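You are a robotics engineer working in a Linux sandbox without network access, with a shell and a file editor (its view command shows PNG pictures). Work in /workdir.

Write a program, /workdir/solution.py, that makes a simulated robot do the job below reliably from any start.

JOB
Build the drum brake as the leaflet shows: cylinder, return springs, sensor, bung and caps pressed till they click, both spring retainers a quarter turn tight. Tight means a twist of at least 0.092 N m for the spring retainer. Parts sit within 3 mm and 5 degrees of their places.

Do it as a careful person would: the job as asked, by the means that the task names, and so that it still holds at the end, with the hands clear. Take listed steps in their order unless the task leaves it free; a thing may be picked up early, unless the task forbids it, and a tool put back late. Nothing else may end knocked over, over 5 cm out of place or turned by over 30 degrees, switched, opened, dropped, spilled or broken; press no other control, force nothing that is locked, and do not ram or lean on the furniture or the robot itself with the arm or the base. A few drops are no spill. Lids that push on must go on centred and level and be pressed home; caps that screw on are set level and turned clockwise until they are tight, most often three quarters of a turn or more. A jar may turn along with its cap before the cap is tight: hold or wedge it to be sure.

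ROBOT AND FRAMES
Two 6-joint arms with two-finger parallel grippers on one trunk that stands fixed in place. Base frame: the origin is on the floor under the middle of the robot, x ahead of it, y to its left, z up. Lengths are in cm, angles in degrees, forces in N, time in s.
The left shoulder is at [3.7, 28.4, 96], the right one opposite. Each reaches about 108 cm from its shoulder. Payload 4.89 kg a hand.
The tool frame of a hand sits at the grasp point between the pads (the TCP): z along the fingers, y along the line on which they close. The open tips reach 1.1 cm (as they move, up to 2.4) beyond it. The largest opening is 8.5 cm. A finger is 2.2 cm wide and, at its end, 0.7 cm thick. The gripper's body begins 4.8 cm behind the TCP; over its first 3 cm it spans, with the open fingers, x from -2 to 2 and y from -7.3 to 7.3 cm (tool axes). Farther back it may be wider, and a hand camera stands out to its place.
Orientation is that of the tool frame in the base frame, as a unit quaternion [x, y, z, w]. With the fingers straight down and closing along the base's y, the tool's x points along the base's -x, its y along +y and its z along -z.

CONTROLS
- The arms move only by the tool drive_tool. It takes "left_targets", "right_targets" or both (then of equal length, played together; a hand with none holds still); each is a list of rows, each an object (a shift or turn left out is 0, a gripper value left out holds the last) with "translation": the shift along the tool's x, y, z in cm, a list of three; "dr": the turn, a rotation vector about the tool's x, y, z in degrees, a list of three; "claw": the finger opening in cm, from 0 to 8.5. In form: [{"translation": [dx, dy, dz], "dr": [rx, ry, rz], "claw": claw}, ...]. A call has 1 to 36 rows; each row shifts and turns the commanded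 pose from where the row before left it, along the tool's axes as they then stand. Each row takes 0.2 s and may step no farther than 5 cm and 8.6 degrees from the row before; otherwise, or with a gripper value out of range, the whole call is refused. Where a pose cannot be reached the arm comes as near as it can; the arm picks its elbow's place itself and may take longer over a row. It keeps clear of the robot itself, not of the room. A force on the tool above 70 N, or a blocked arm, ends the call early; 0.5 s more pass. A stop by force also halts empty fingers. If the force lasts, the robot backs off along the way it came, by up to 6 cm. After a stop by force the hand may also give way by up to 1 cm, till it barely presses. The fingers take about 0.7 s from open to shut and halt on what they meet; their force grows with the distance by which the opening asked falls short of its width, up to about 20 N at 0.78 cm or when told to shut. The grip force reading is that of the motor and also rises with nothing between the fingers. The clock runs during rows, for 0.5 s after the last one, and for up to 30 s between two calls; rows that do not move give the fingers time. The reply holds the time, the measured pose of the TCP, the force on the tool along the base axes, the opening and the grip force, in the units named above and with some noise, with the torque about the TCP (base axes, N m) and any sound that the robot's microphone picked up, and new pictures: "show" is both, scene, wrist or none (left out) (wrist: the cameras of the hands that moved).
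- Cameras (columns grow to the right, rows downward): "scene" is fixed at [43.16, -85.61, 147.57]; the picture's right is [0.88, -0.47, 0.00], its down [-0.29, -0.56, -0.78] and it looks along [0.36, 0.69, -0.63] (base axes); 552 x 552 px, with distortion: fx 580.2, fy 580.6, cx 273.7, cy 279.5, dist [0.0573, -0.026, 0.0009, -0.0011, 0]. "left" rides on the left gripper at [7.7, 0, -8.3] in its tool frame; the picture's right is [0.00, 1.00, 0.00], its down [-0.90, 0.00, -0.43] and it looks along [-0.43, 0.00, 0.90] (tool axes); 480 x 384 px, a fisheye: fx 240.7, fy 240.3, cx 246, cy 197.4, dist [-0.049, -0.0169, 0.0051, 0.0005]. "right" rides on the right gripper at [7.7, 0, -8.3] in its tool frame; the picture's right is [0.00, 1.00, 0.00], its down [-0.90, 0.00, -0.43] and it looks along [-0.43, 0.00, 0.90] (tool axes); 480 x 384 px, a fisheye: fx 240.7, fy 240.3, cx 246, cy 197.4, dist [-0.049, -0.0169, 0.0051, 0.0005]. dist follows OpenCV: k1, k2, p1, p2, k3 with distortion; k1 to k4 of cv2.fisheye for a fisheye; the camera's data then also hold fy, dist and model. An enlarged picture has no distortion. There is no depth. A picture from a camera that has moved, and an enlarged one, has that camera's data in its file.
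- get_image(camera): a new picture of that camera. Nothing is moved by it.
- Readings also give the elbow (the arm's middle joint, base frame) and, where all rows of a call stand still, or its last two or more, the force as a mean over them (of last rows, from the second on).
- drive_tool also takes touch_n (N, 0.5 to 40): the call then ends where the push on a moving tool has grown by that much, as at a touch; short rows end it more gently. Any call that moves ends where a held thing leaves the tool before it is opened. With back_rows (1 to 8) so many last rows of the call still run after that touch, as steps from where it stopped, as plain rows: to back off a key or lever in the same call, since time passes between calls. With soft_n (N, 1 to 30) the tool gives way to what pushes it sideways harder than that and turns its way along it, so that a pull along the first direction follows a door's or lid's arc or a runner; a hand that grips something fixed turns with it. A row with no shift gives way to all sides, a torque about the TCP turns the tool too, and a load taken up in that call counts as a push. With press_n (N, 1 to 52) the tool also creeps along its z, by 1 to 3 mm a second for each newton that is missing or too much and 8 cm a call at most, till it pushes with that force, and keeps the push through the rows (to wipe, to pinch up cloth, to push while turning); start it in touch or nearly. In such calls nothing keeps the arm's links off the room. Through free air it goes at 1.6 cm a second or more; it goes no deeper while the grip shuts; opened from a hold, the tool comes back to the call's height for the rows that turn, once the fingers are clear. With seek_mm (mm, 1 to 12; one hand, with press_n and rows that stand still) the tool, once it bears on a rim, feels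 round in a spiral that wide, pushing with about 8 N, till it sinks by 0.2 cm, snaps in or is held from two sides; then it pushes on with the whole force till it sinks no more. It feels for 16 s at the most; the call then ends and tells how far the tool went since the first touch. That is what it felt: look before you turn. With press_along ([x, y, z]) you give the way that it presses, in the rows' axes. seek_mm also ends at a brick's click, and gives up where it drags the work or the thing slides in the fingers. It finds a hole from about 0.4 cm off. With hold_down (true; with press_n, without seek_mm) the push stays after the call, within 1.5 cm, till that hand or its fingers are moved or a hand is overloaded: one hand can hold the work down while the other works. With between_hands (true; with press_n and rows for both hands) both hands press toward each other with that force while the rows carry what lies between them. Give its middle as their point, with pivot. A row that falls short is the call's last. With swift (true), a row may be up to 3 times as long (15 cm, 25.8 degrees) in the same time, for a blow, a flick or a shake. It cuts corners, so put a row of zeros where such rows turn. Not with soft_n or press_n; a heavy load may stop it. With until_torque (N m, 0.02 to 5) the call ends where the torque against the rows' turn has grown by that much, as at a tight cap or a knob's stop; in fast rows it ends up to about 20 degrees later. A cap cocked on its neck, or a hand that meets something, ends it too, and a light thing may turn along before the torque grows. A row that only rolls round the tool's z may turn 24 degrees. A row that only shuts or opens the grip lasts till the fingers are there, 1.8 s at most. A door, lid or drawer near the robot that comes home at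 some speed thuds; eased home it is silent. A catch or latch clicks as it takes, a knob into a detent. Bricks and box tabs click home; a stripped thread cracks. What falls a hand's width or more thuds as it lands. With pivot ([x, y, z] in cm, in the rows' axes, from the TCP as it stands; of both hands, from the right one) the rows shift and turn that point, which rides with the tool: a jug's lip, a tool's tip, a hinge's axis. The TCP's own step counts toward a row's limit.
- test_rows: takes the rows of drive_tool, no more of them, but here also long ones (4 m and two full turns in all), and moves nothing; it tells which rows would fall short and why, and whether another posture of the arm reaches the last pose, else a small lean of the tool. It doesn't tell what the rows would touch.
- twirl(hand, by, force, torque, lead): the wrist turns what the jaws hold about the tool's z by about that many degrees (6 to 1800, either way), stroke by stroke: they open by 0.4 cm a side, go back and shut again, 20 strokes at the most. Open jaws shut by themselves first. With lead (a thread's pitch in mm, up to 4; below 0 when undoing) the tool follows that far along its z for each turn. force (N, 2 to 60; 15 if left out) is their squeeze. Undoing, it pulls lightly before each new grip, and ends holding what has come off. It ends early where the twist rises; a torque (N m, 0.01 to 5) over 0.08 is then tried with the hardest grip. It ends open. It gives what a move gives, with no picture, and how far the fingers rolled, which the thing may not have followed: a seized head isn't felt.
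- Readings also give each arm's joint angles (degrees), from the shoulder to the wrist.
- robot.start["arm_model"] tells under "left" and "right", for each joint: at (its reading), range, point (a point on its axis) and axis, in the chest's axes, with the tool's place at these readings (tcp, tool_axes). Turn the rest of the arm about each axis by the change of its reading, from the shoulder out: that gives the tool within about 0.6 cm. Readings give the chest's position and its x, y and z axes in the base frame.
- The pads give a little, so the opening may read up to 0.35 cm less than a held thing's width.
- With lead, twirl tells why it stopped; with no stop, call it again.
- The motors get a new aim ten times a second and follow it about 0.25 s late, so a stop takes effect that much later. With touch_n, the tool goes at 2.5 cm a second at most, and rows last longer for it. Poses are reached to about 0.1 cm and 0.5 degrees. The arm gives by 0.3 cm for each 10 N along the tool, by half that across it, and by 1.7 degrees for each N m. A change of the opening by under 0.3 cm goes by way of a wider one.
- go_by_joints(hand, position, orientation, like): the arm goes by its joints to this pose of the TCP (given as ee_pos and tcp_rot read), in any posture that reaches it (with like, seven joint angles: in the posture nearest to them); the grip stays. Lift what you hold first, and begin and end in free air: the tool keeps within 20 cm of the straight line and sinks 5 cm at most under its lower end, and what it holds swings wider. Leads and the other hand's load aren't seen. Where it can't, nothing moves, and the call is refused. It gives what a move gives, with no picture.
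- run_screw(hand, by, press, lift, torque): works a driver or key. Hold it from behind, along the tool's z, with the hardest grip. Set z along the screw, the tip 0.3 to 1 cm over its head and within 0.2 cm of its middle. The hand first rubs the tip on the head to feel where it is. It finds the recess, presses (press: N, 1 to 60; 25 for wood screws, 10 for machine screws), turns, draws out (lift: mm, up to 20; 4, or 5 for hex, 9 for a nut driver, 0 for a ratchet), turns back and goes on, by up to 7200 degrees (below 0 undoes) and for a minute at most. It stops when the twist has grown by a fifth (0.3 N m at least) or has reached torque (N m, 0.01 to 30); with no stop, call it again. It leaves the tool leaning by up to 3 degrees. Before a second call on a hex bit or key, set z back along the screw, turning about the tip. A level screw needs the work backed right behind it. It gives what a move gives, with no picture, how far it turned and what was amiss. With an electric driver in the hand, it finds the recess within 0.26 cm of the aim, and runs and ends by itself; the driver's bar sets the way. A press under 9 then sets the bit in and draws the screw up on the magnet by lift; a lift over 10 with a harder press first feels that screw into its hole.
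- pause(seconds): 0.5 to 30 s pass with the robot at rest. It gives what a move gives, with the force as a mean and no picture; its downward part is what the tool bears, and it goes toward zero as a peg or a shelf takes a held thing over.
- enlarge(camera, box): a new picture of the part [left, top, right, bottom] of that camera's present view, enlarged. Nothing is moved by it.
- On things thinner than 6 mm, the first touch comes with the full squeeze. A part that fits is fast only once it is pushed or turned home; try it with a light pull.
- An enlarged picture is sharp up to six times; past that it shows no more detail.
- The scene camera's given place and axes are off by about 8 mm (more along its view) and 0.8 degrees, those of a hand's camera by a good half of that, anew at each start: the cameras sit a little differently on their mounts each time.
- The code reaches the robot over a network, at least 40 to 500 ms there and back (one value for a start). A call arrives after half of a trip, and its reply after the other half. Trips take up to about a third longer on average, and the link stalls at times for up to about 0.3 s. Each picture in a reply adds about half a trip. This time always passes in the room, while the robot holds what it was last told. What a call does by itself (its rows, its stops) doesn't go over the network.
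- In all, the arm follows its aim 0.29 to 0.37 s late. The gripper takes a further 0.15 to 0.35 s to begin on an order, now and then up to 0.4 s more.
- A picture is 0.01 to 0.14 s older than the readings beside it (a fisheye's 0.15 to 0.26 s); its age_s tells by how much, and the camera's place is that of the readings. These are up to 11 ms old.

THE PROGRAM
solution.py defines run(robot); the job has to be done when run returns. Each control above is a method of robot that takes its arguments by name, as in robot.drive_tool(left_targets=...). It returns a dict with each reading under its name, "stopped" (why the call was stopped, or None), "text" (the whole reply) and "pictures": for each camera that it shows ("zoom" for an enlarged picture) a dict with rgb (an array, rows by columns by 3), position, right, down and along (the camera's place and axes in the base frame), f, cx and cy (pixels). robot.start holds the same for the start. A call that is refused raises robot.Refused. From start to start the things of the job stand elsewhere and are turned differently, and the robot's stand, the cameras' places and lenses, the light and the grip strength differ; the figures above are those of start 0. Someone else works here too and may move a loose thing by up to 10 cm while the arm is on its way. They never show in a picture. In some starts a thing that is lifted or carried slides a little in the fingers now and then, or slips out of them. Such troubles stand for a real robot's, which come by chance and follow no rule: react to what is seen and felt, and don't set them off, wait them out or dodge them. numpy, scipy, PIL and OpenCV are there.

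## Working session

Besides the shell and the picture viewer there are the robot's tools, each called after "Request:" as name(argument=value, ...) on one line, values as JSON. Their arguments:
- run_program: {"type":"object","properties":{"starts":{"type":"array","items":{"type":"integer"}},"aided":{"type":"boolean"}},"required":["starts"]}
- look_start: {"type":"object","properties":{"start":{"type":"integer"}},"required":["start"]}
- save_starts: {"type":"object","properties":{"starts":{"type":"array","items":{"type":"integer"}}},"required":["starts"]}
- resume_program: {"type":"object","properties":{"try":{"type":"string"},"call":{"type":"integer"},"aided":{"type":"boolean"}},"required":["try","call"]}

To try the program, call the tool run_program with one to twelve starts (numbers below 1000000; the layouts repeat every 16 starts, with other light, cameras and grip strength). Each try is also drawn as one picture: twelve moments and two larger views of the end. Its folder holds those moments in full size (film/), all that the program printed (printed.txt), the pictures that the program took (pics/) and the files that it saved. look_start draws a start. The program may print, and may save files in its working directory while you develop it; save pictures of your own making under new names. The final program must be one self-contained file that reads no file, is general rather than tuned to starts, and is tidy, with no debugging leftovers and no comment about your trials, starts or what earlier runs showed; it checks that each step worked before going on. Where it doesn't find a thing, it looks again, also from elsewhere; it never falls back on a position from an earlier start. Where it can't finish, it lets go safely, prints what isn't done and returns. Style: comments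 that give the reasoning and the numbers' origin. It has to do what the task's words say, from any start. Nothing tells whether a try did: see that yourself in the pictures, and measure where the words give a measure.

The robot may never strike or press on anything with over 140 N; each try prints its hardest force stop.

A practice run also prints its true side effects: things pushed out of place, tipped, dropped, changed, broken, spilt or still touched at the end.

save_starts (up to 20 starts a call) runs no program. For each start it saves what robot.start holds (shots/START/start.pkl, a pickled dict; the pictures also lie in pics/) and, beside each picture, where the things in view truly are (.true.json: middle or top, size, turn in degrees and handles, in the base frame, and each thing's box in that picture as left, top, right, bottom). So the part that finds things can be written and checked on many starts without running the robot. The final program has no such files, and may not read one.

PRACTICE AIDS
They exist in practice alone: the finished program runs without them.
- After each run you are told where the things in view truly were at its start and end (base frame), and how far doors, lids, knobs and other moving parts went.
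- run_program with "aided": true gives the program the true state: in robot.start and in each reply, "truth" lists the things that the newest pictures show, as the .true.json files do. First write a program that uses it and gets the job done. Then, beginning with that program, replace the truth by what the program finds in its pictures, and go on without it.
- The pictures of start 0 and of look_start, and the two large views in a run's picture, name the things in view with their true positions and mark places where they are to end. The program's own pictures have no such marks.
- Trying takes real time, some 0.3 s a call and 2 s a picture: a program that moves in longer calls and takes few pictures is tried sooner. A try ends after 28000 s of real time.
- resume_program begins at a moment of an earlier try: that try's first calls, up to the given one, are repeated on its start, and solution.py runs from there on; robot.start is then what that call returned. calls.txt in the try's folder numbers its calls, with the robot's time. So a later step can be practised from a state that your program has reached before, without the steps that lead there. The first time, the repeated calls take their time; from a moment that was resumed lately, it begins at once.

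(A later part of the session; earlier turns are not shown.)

View /workdir/pics/s.png

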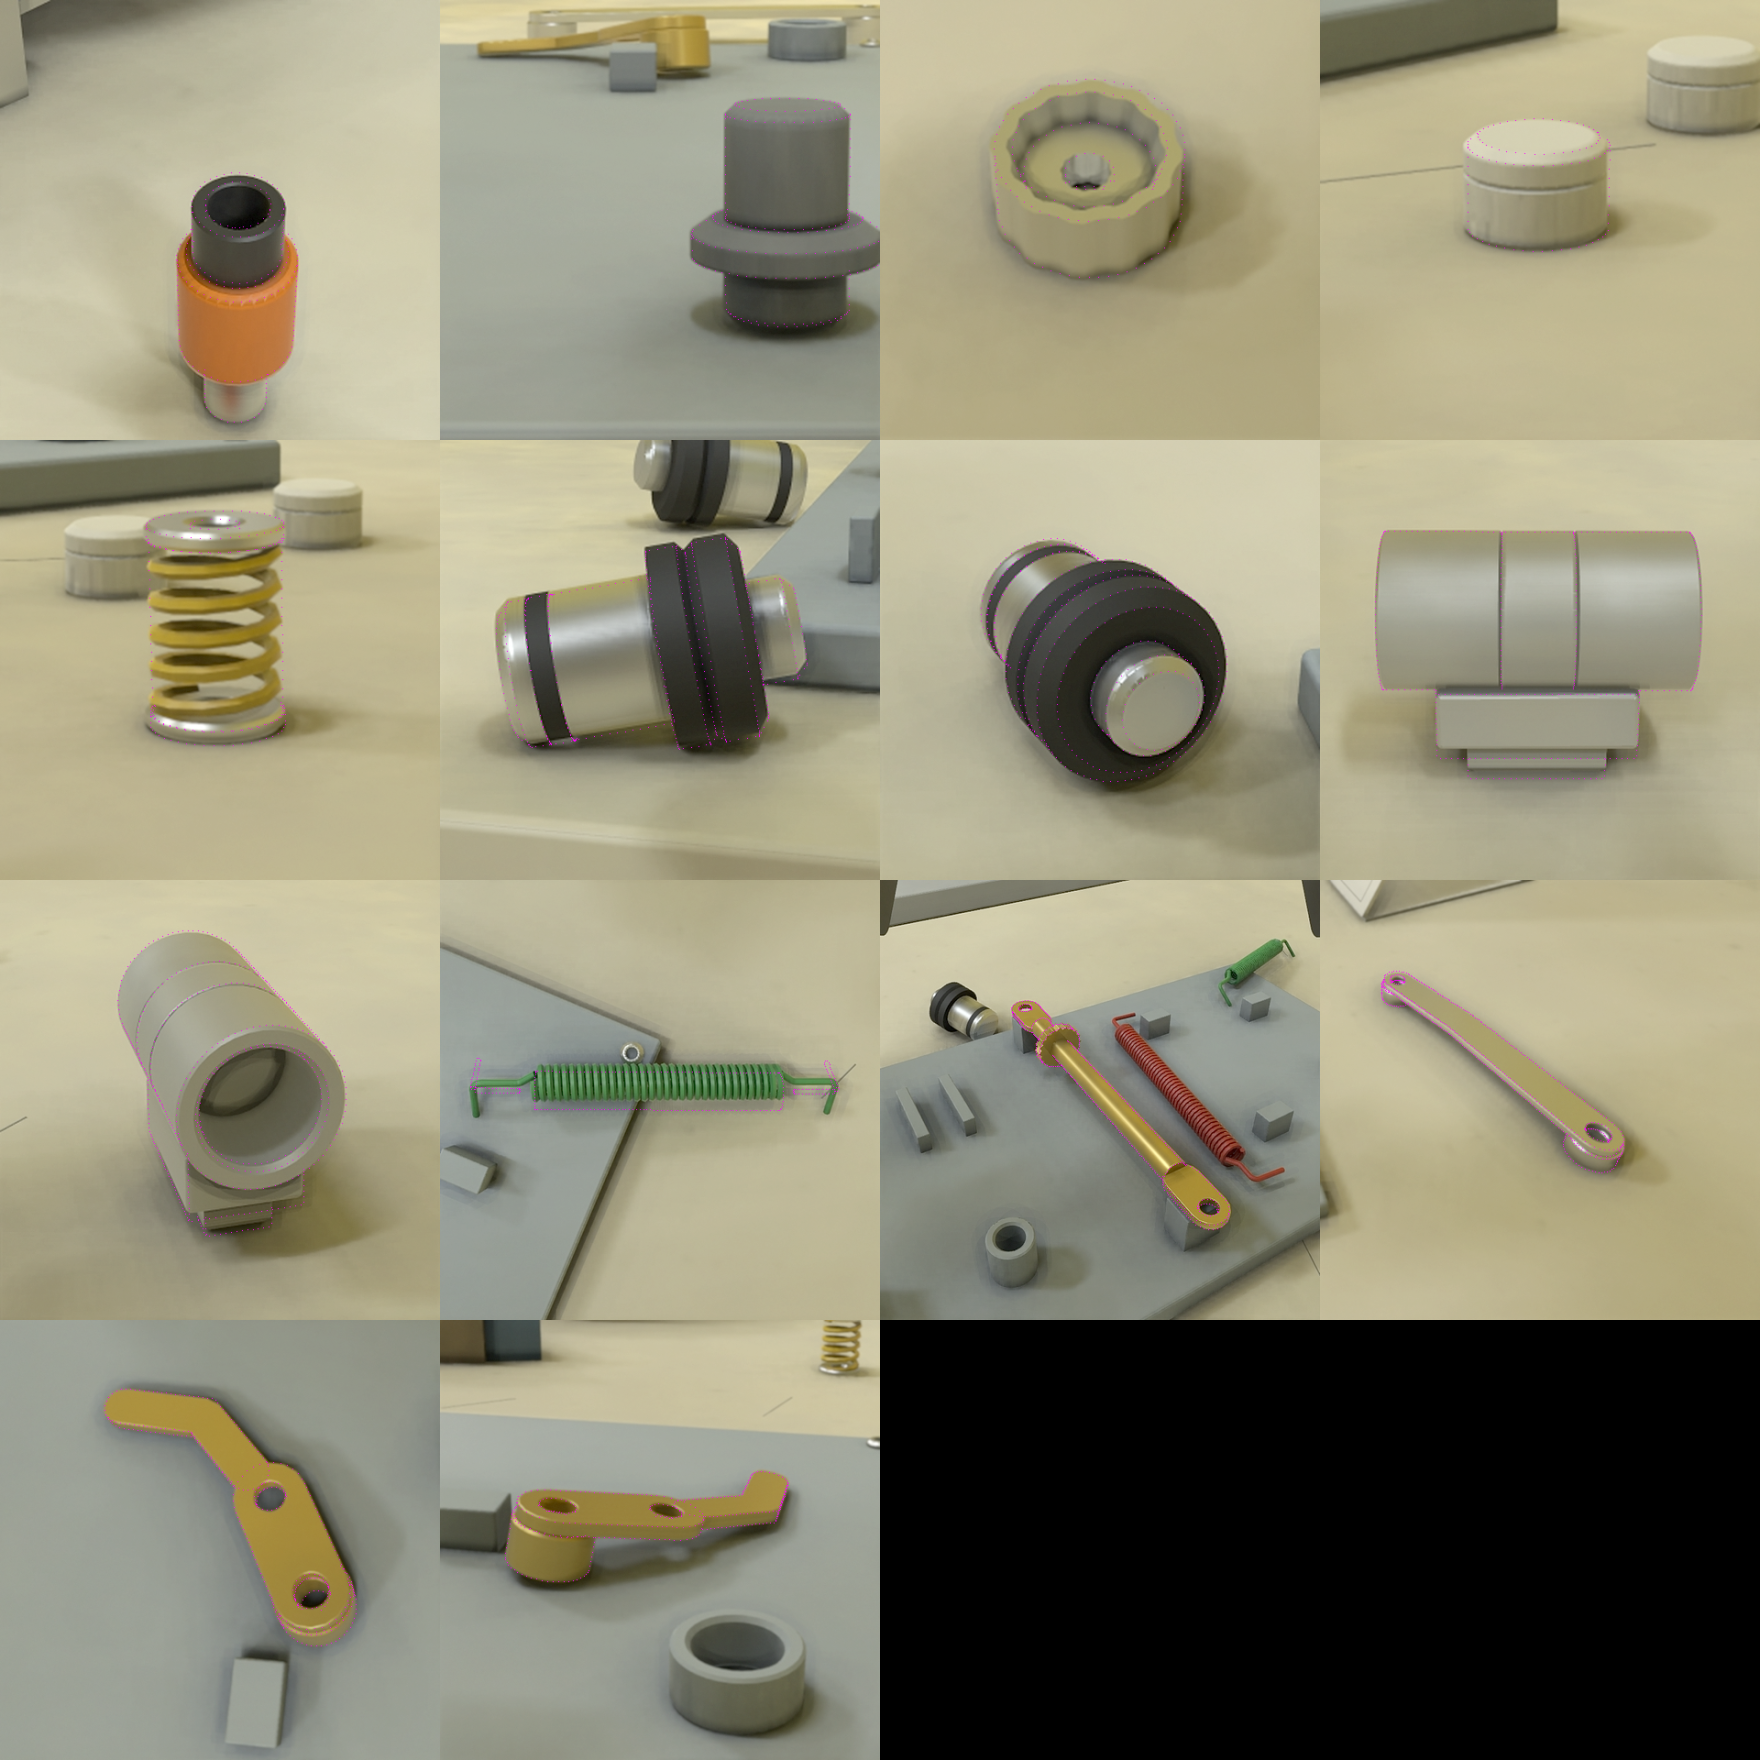

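```bash
cd /workdir && ls -la . src dev && cat src/a_base.py src/b_solids.py
```

```text
.:
total 40
drwxr-xr-x  8 agent agent 4096 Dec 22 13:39 .
drwxr-xr-x 22 root  root  4096 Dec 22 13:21 ..
drwxr-xr-x  3 agent agent 4096 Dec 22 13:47 dev
drwxr-xr-x  2 agent agent 4096 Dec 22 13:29 pics
drwxr-xr-x 25 agent agent 4096 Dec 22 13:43 runs
drwxr-xr-x 18 agent agent 4096 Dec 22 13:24 shots
-rw-r--r--  1 agent agent 1344 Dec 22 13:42 solution.py
drwxr-xr-x  2 agent agent 4096 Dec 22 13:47 src
drwxr-xr-x  3 agent agent 4096 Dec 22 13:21 start0

dev:
total 1616
drwxr-xr-x 3 agent agent    4096 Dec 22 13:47 .
drwxr-xr-x 8 agent agent    4096 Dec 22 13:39 ..
drwxr-xr-x 2 agent agent    4096 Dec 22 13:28 __pycache__
-rw-r--r-- 1 agent agent    2424 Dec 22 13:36 ba0.py
-rw-r--r-- 1 agent agent    5368 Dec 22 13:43 cal.pkl
-rw-r--r-- 1 agent agent    1301 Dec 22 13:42 cal0.py
-rw-r--r-- 1 agent agent    1977 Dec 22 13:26 cam.py
-rw-r--r-- 1 agent agent    5070 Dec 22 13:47 dv.py
-rw-r--r-- 1 agent agent    2918 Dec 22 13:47 fit1.py
-rw-r--r-- 1 agent agent 1596800 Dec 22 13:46 med.npy
-rw-r--r-- 1 agent agent    2283 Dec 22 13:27 mv.py
-rw-r--r-- 1 agent agent    1242 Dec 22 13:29 sheet.py
-rw-r--r-- 1 agent agent    2876 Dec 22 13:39 tmp_arm.py

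src:
total 32
drwxr-xr-x 2 agent agent 4096 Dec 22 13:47 .
drwxr-xr-x 8 agent agent 4096 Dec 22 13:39 ..
-rw-r--r-- 1 agent agent 2740 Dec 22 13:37 a_base.py
-rw-r--r-- 1 agent agent 9743 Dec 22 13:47 b_solids.py
-rw-r--r-- 1 agent agent 7330 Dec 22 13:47 d_vision.py
"""Builds the drum brake of the leaflet with two arms and their hand cameras.

Lengths are in cm, angles in degrees, forces in N. Shapes and seats were measured in enlarged
pictures of the parts; where anything lies is found anew at every start, by fitting these
shapes to the edges in the pictures.
"""
import functools
import itertools

import cv2
import numpy as np
from scipy import ndimage
from scipy.optimize import least_squares
from scipy.spatial.transform import Rotation

X, Y, Z = np.eye(3)


class Trouble(Exception):
    """A step did not work out; the message says what was seen or felt."""


# ---------------------------------------------------------------------------- geometry

def norm(v):
    return np.linalg.norm(v, axis=-1)


def unit(v):
    v = np.asarray(v, float)
    return v / np.maximum(norm(v), 1e-12)[..., None]


def turn(axis, degrees):
    return cv2.Rodrigues(unit(axis) * np.radians(degrees))[0]


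def rotvec(R):
    return Rotation.from_matrix(R).as_rotvec(degrees=True)


def from_rotvec(v):
    return turn(v, norm(v))


def angle(a, b):
    return np.degrees(np.arccos(np.clip(unit(a) @ unit(b), -1, 1)))


def heading(v):
    return np.degrees(np.arctan2(v[1], v[0]))


def bearing(degrees):
    """Level unit vectors with these headings."""
    a = np.radians(degrees)
    return np.stack([np.cos(a), np.sin(a), np.zeros_like(a)], -1)


def swing(a, b):
    """The least rotation that takes direction a to direction b."""
    axis = np.cross(a, b)
    if norm(axis) < 1e-9:
        axis = np.cross(a, X if abs(unit(a)[0]) < 0.9 else Y)
    return turn(axis, angle(a, b))


def frame(y, z):
    """Right-handed axes with this z, and y as near to the given one as can be."""
    x = unit(np.cross(y, z))
    return np.column_stack([x, np.cross(unit(z), x), unit(z)])


class Pose:
    """A rigid motion: call it on points, chain it with @."""

    def __init__(self, p=(0, 0, 0), R=np.eye(3)):
        self.p, self.R = np.array(p, float), np.array(R, float)

    def __call__(self, points):
        return np.asarray(points) @ self.R.T + self.p

    def __matmul__(self, other):
        return Pose(self(other.p), self.R @ other.R)

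    @property
    def inv(self):
        return Pose(-self.p @ self.R, self.R.T)

    def shifted(self, by):
        return Pose(self.p + by, self.R)

    def turned(self, R, about):
        return Pose(R @ (self.p - about) + about, R @ self.R)

    def toward(self, other, share):
        return Pose(self.p + share * (other.p - self.p),
                    self.R @ from_rotvec(share * rotvec(self.R.T @ other.R)))

    def gap(self, other):
        """Distance and angle to another pose."""
        return norm(other.p - self.p), norm(rotvec(self.R.T @ other.R))


# ---------------------------------------------------------------------------- solids

FAR = 1.2    # distances to a solid are known up to here; no clearance that is asked for is larger
CELL = 0.02  # raster of the distance maps


def stations(a, b, step):
    """Evenly spread points on the line from a to b, about a step apart."""
    n = max(1, round(norm(b - a) / step))
    return a + (np.arange(n)[:, None] + 0.5) / n * (b - a)


def edge_rows(points, tangent, normal_a, normal_b):
    """Edge samples as rows of place, direction and the normals of the two faces that meet."""
    return np.stack(np.broadcast_arrays(points, tangent, normal_a, normal_b), -2).reshape(-1, 4, 3)


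class Outline:
    """Signed distance to closed loops in a plane; a loop inside another is a hole."""

    def __init__(self, loops):
        self.low = np.vstack(loops).min(0) - FAR
        size = np.ceil((np.vstack(loops).max(0) + FAR - self.low) / CELL).astype(int) + 2
        mask = np.zeros(size[::-1], np.uint8)
        cv2.fillPoly(mask, [np.round((loop - self.low) / CELL).astype(np.int32) for loop in loops], 1)
        inside, outside = (cv2.distanceTransform(m, cv2.DIST_L2, 5) for m in (mask, 1 - mask))
        # hundredths of a cm fit a byte
        self.map = np.clip((outside - inside + mask) * CELL * 100, -120, 120).astype(np.int8)

    def __call__(self, u, v):
        rows, columns = self.map.shape
        i = np.clip((v - self.low[1]) / CELL + 0.5, 0, rows - 1).astype(int)
        j = np.clip((u - self.low[0]) / CELL + 0.5, 0, columns - 1).astype(int)
        return self.map[i, j] / 100


class Turned:
    """A solid of revolution; its profile of (radius, height) runs out, up and back in."""

    def __init__(self, profile, at=(0, 0, 0), axis=Z):
        self.profile = np.array(profile, float)
        self.pose = Pose(at, swing(Z, axis))
        r, z = self.profile.T
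        self.low, self.high = np.array([-r.max(), -r.max(), z.min()]), np.array([r.max(), r.max(), z.max()])

    def outline(self):
        r, z = self.profile.T
        return Outline([np.c_[np.where(r > 0, r, -FAR), z]])  # the axis is no surface

    def distance(self, p):
        return self.outline(np.hypot(p[:, 0], p[:, 1]), p[:, 2])

    def edges(self, step):
        corners, following = self.profile, np.roll(self.profile, -1, 0)
        runs = unit(following - corners)
        normals = np.c_[runs[:, 1], -runs[:, 0]]

        def spun(rz, degrees):
            return rz[..., :1] * bearing(degrees) + rz[..., 1:] * Z

        for i, (a, b) in enumerate(zip(corners, following)):
            if a[0] > 0:
                around = np.linspace(0, 360, max(6, round(2 * np.pi * a[0] / step)), endpoint=False)
                yield edge_rows(spun(a, around), bearing(around + 90),
                                spun(normals[i - 1], around), spun(normals[i], around))
            if max(a[0], b[0]) > 0 and abs(runs[i, 1]) > 0.05:
                half = min(15.0, 4 / np.sqrt(max(a[0], b[0])))  # facets within 0.03 mm of round
                around = np.arange(0, 360, 2 * half)
                yield edge_rows(spun(stations(a, b, step)[:, None], around), spun(runs[i], around),
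                                spun(normals[i], around - half), spun(normals[i], around + half))


class Slab:
    """A flat solid: an anticlockwise outline with round holes (x, y, radius), between two heights."""

    def __init__(self, loop, bottom, top, holes=(), pose=Pose()):
        self.loops = [np.array(loop, float)] + [arc((x, y), r, 360, 0)[:-1] for x, y, r in holes]
        self.pose = pose
        self.low, self.high = np.r_[self.loops[0].min(0), bottom], np.r_[self.loops[0].max(0), top]

    def outline(self):
        return Outline(self.loops)

    def distance(self, p):
        across = self.outline(p[:, 0], p[:, 1])
        along = np.maximum(self.low[2] - p[:, 2], p[:, 2] - self.high[2])
        return np.where((across > 0) & (along > 0), np.hypot(across, along), np.maximum(across, along))

    def edges(self, step):
        bottom, top = self.low[2] * Z, self.high[2] * Z
        for loop in self.loops:
            corners = np.c_[loop, np.zeros(len(loop))]
            following = np.roll(corners, -1, 0)
            runs = unit(following - corners)
            normals = np.cross(runs, Z)
            for i, (a, b) in enumerate(zip(corners, following)):
                yield edge_rows(stations(a, b, step) + bottom, runs[i], normals[i], -Z)
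                yield edge_rows(stations(a, b, step) + top, runs[i], normals[i], Z)
                yield edge_rows(stations(a + bottom, a + top, step), Z, normals[i - 1], normals[i])


class Box(Slab):
    """A block given by its three spans."""

    def __init__(self, xs, ys, zs, pose=Pose()):
        (x0, x1), (y0, y1) = sorted(xs), sorted(ys)
        super().__init__([(x0, y0), (x1, y0), (x1, y1), (x0, y1)], *sorted(zs), pose=pose)

    def distance(self, p):
        out = np.maximum(self.low - p, p - self.high)
        return norm(np.maximum(out, 0)) + np.minimum(out.max(1), 0)


def arc(centre, radius, first, last):
    step = min(22.0, 10 / np.sqrt(radius))
    degrees = np.linspace(first, last, int(abs(last - first) / step) + 2)
    return centre + radius * bearing(degrees)[:, :2]


def strip(path, half):
    """Outline of a bar with round ends along a path."""
    def one_side(points):
        runs = unit(np.diff(points, axis=0))
        right = np.c_[runs[:, 1], -runs[:, 0]]
        bends = [p + half * (a + b) / (1 + a @ b) for p, a, b in zip(points[1:], right, right[1:])]
        return bends + list(arc(points[-1], half, heading(right[-1]), heading(right[-1]) + 180))

    path = np.array(path, float)
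    return one_side(path) + one_side(path[::-1])


def rod(a, b, radius):
    length = norm(np.subtract(b, a))
    return Turned([(0, 0), (radius, 0), (radius, length), (0, length)], a, np.subtract(b, a))


def peg(x, y, bottom, top, radius, point):
    """An upright pin whose last stretch tapers."""
    return Turned([(0, bottom), (radius, bottom), (radius, top - point), (0.4 * radius, top), (0, top)], (x, y, 0))


class Body:
    """A rigid union of solids."""

    def __init__(self, solids, step=0.1):
        self.solids, self.step = solids, step
        corners = np.array([s.pose(list(itertools.product(*zip(s.low, s.high)))) for s in solids])
        self.corners = corners
        self.lows, self.highs = corners.min(1), corners.max(1)
        self.low, self.high = self.lows.min(0), self.highs.max(0)
        self.centre = (self.low + self.high) / 2

    def distance(self, points, reach=FAR):
        """Signed distance of points, cut off at reach."""
        flat = points.reshape(-1, 3)
        result = np.full(len(flat), reach)
        if len(flat):
            columns = np.ascontiguousarray(flat.T)
            close = ((self.lows - reach < columns.max(1)) & (self.highs + reach > columns.min(1))).all(1)
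            for i in np.flatnonzero(close):
                near = np.flatnonzero(((columns > self.lows[i, :, None] - reach)
                                       & (columns < self.highs[i, :, None] + reach)).all(0))
                solid = self.solids[i]
                local = (flat[near] - solid.pose.p) @ solid.pose.R
                result[near] = np.minimum(result[near], solid.distance(local))
        return result.reshape(points.shape[:-1])

    def edges(self):
        rows = []
        for solid in self.solids:
            local = np.vstack(list(solid.edges(self.step))) @ solid.pose.R.T
            local[:, 0] += solid.pose.p
            rows.append(local)
        rows = np.vstack(rows)
        return rows[self.distance(rows[:, 0], 0.0) > -0.03].astype(np.float32)

    def skin(self):
        """Points all over the edges and the round faces, about 2 mm apart."""
        points = self.edges[:, 0].astype(float)
        return points[np.unique(np.round(points / max(0.2, self.step)), axis=0, return_index=True)[1]]

    def core(self):
        """Points spread evenly through the inside."""
        points = np.random.default_rng(0).uniform(self.low, self.high, (12000, 3))
        return points[self.distance(points, 0.0) < -0.03][:1000]

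    def radius(self):
        return norm(self.skin - self.centre).max()

    def hides(self, points, eye, length):
        """Which points this body covers, as seen from eye; the steps are finer than any sheet is thick."""
        steps = np.r_[0.06, 0.14, np.arange(0.25, length, 0.17)]
        rays = points[:, None] + steps[:, None] * unit(eye - points)[:, None]
        return self.distance(rays, 0.0).min(1) < -0.01

    def visible_edges(self, eye, most):
        """Places, directions and weights of the edges seen from eye; creases show less than outlines."""
        place, direction, a, b = self.edges.transpose(1, 0, 2)
        sight = eye - place
        front_a, front_b = (np.einsum('ij,ij->i', n, sight) > 0 for n in (a, b))
        bend = 1 - np.einsum('ij,ij->i', a, b)
        weight = np.where(front_a != front_b, 1.0, front_a * (bend > 0.2) * np.clip(bend, 0.3, 0.7))
        keep = thinned(np.flatnonzero(weight), 2 * most)
        lifted = place[keep] + 0.03 * unit(a[keep] + b[keep])
        keep = thinned(keep[~self.hides(lifted, eye, min(2 * self.radius, 7))], most)
        return place[keep].astype(float), direction[keep].astype(float), weight[keep]


def thinned(items, most):
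    """At most so many of the items; golden-ratio steps keep clear of any period in their order."""
    return items[(np.arange(len(items)) * 0.618034) % 1 * len(items) < most]
```

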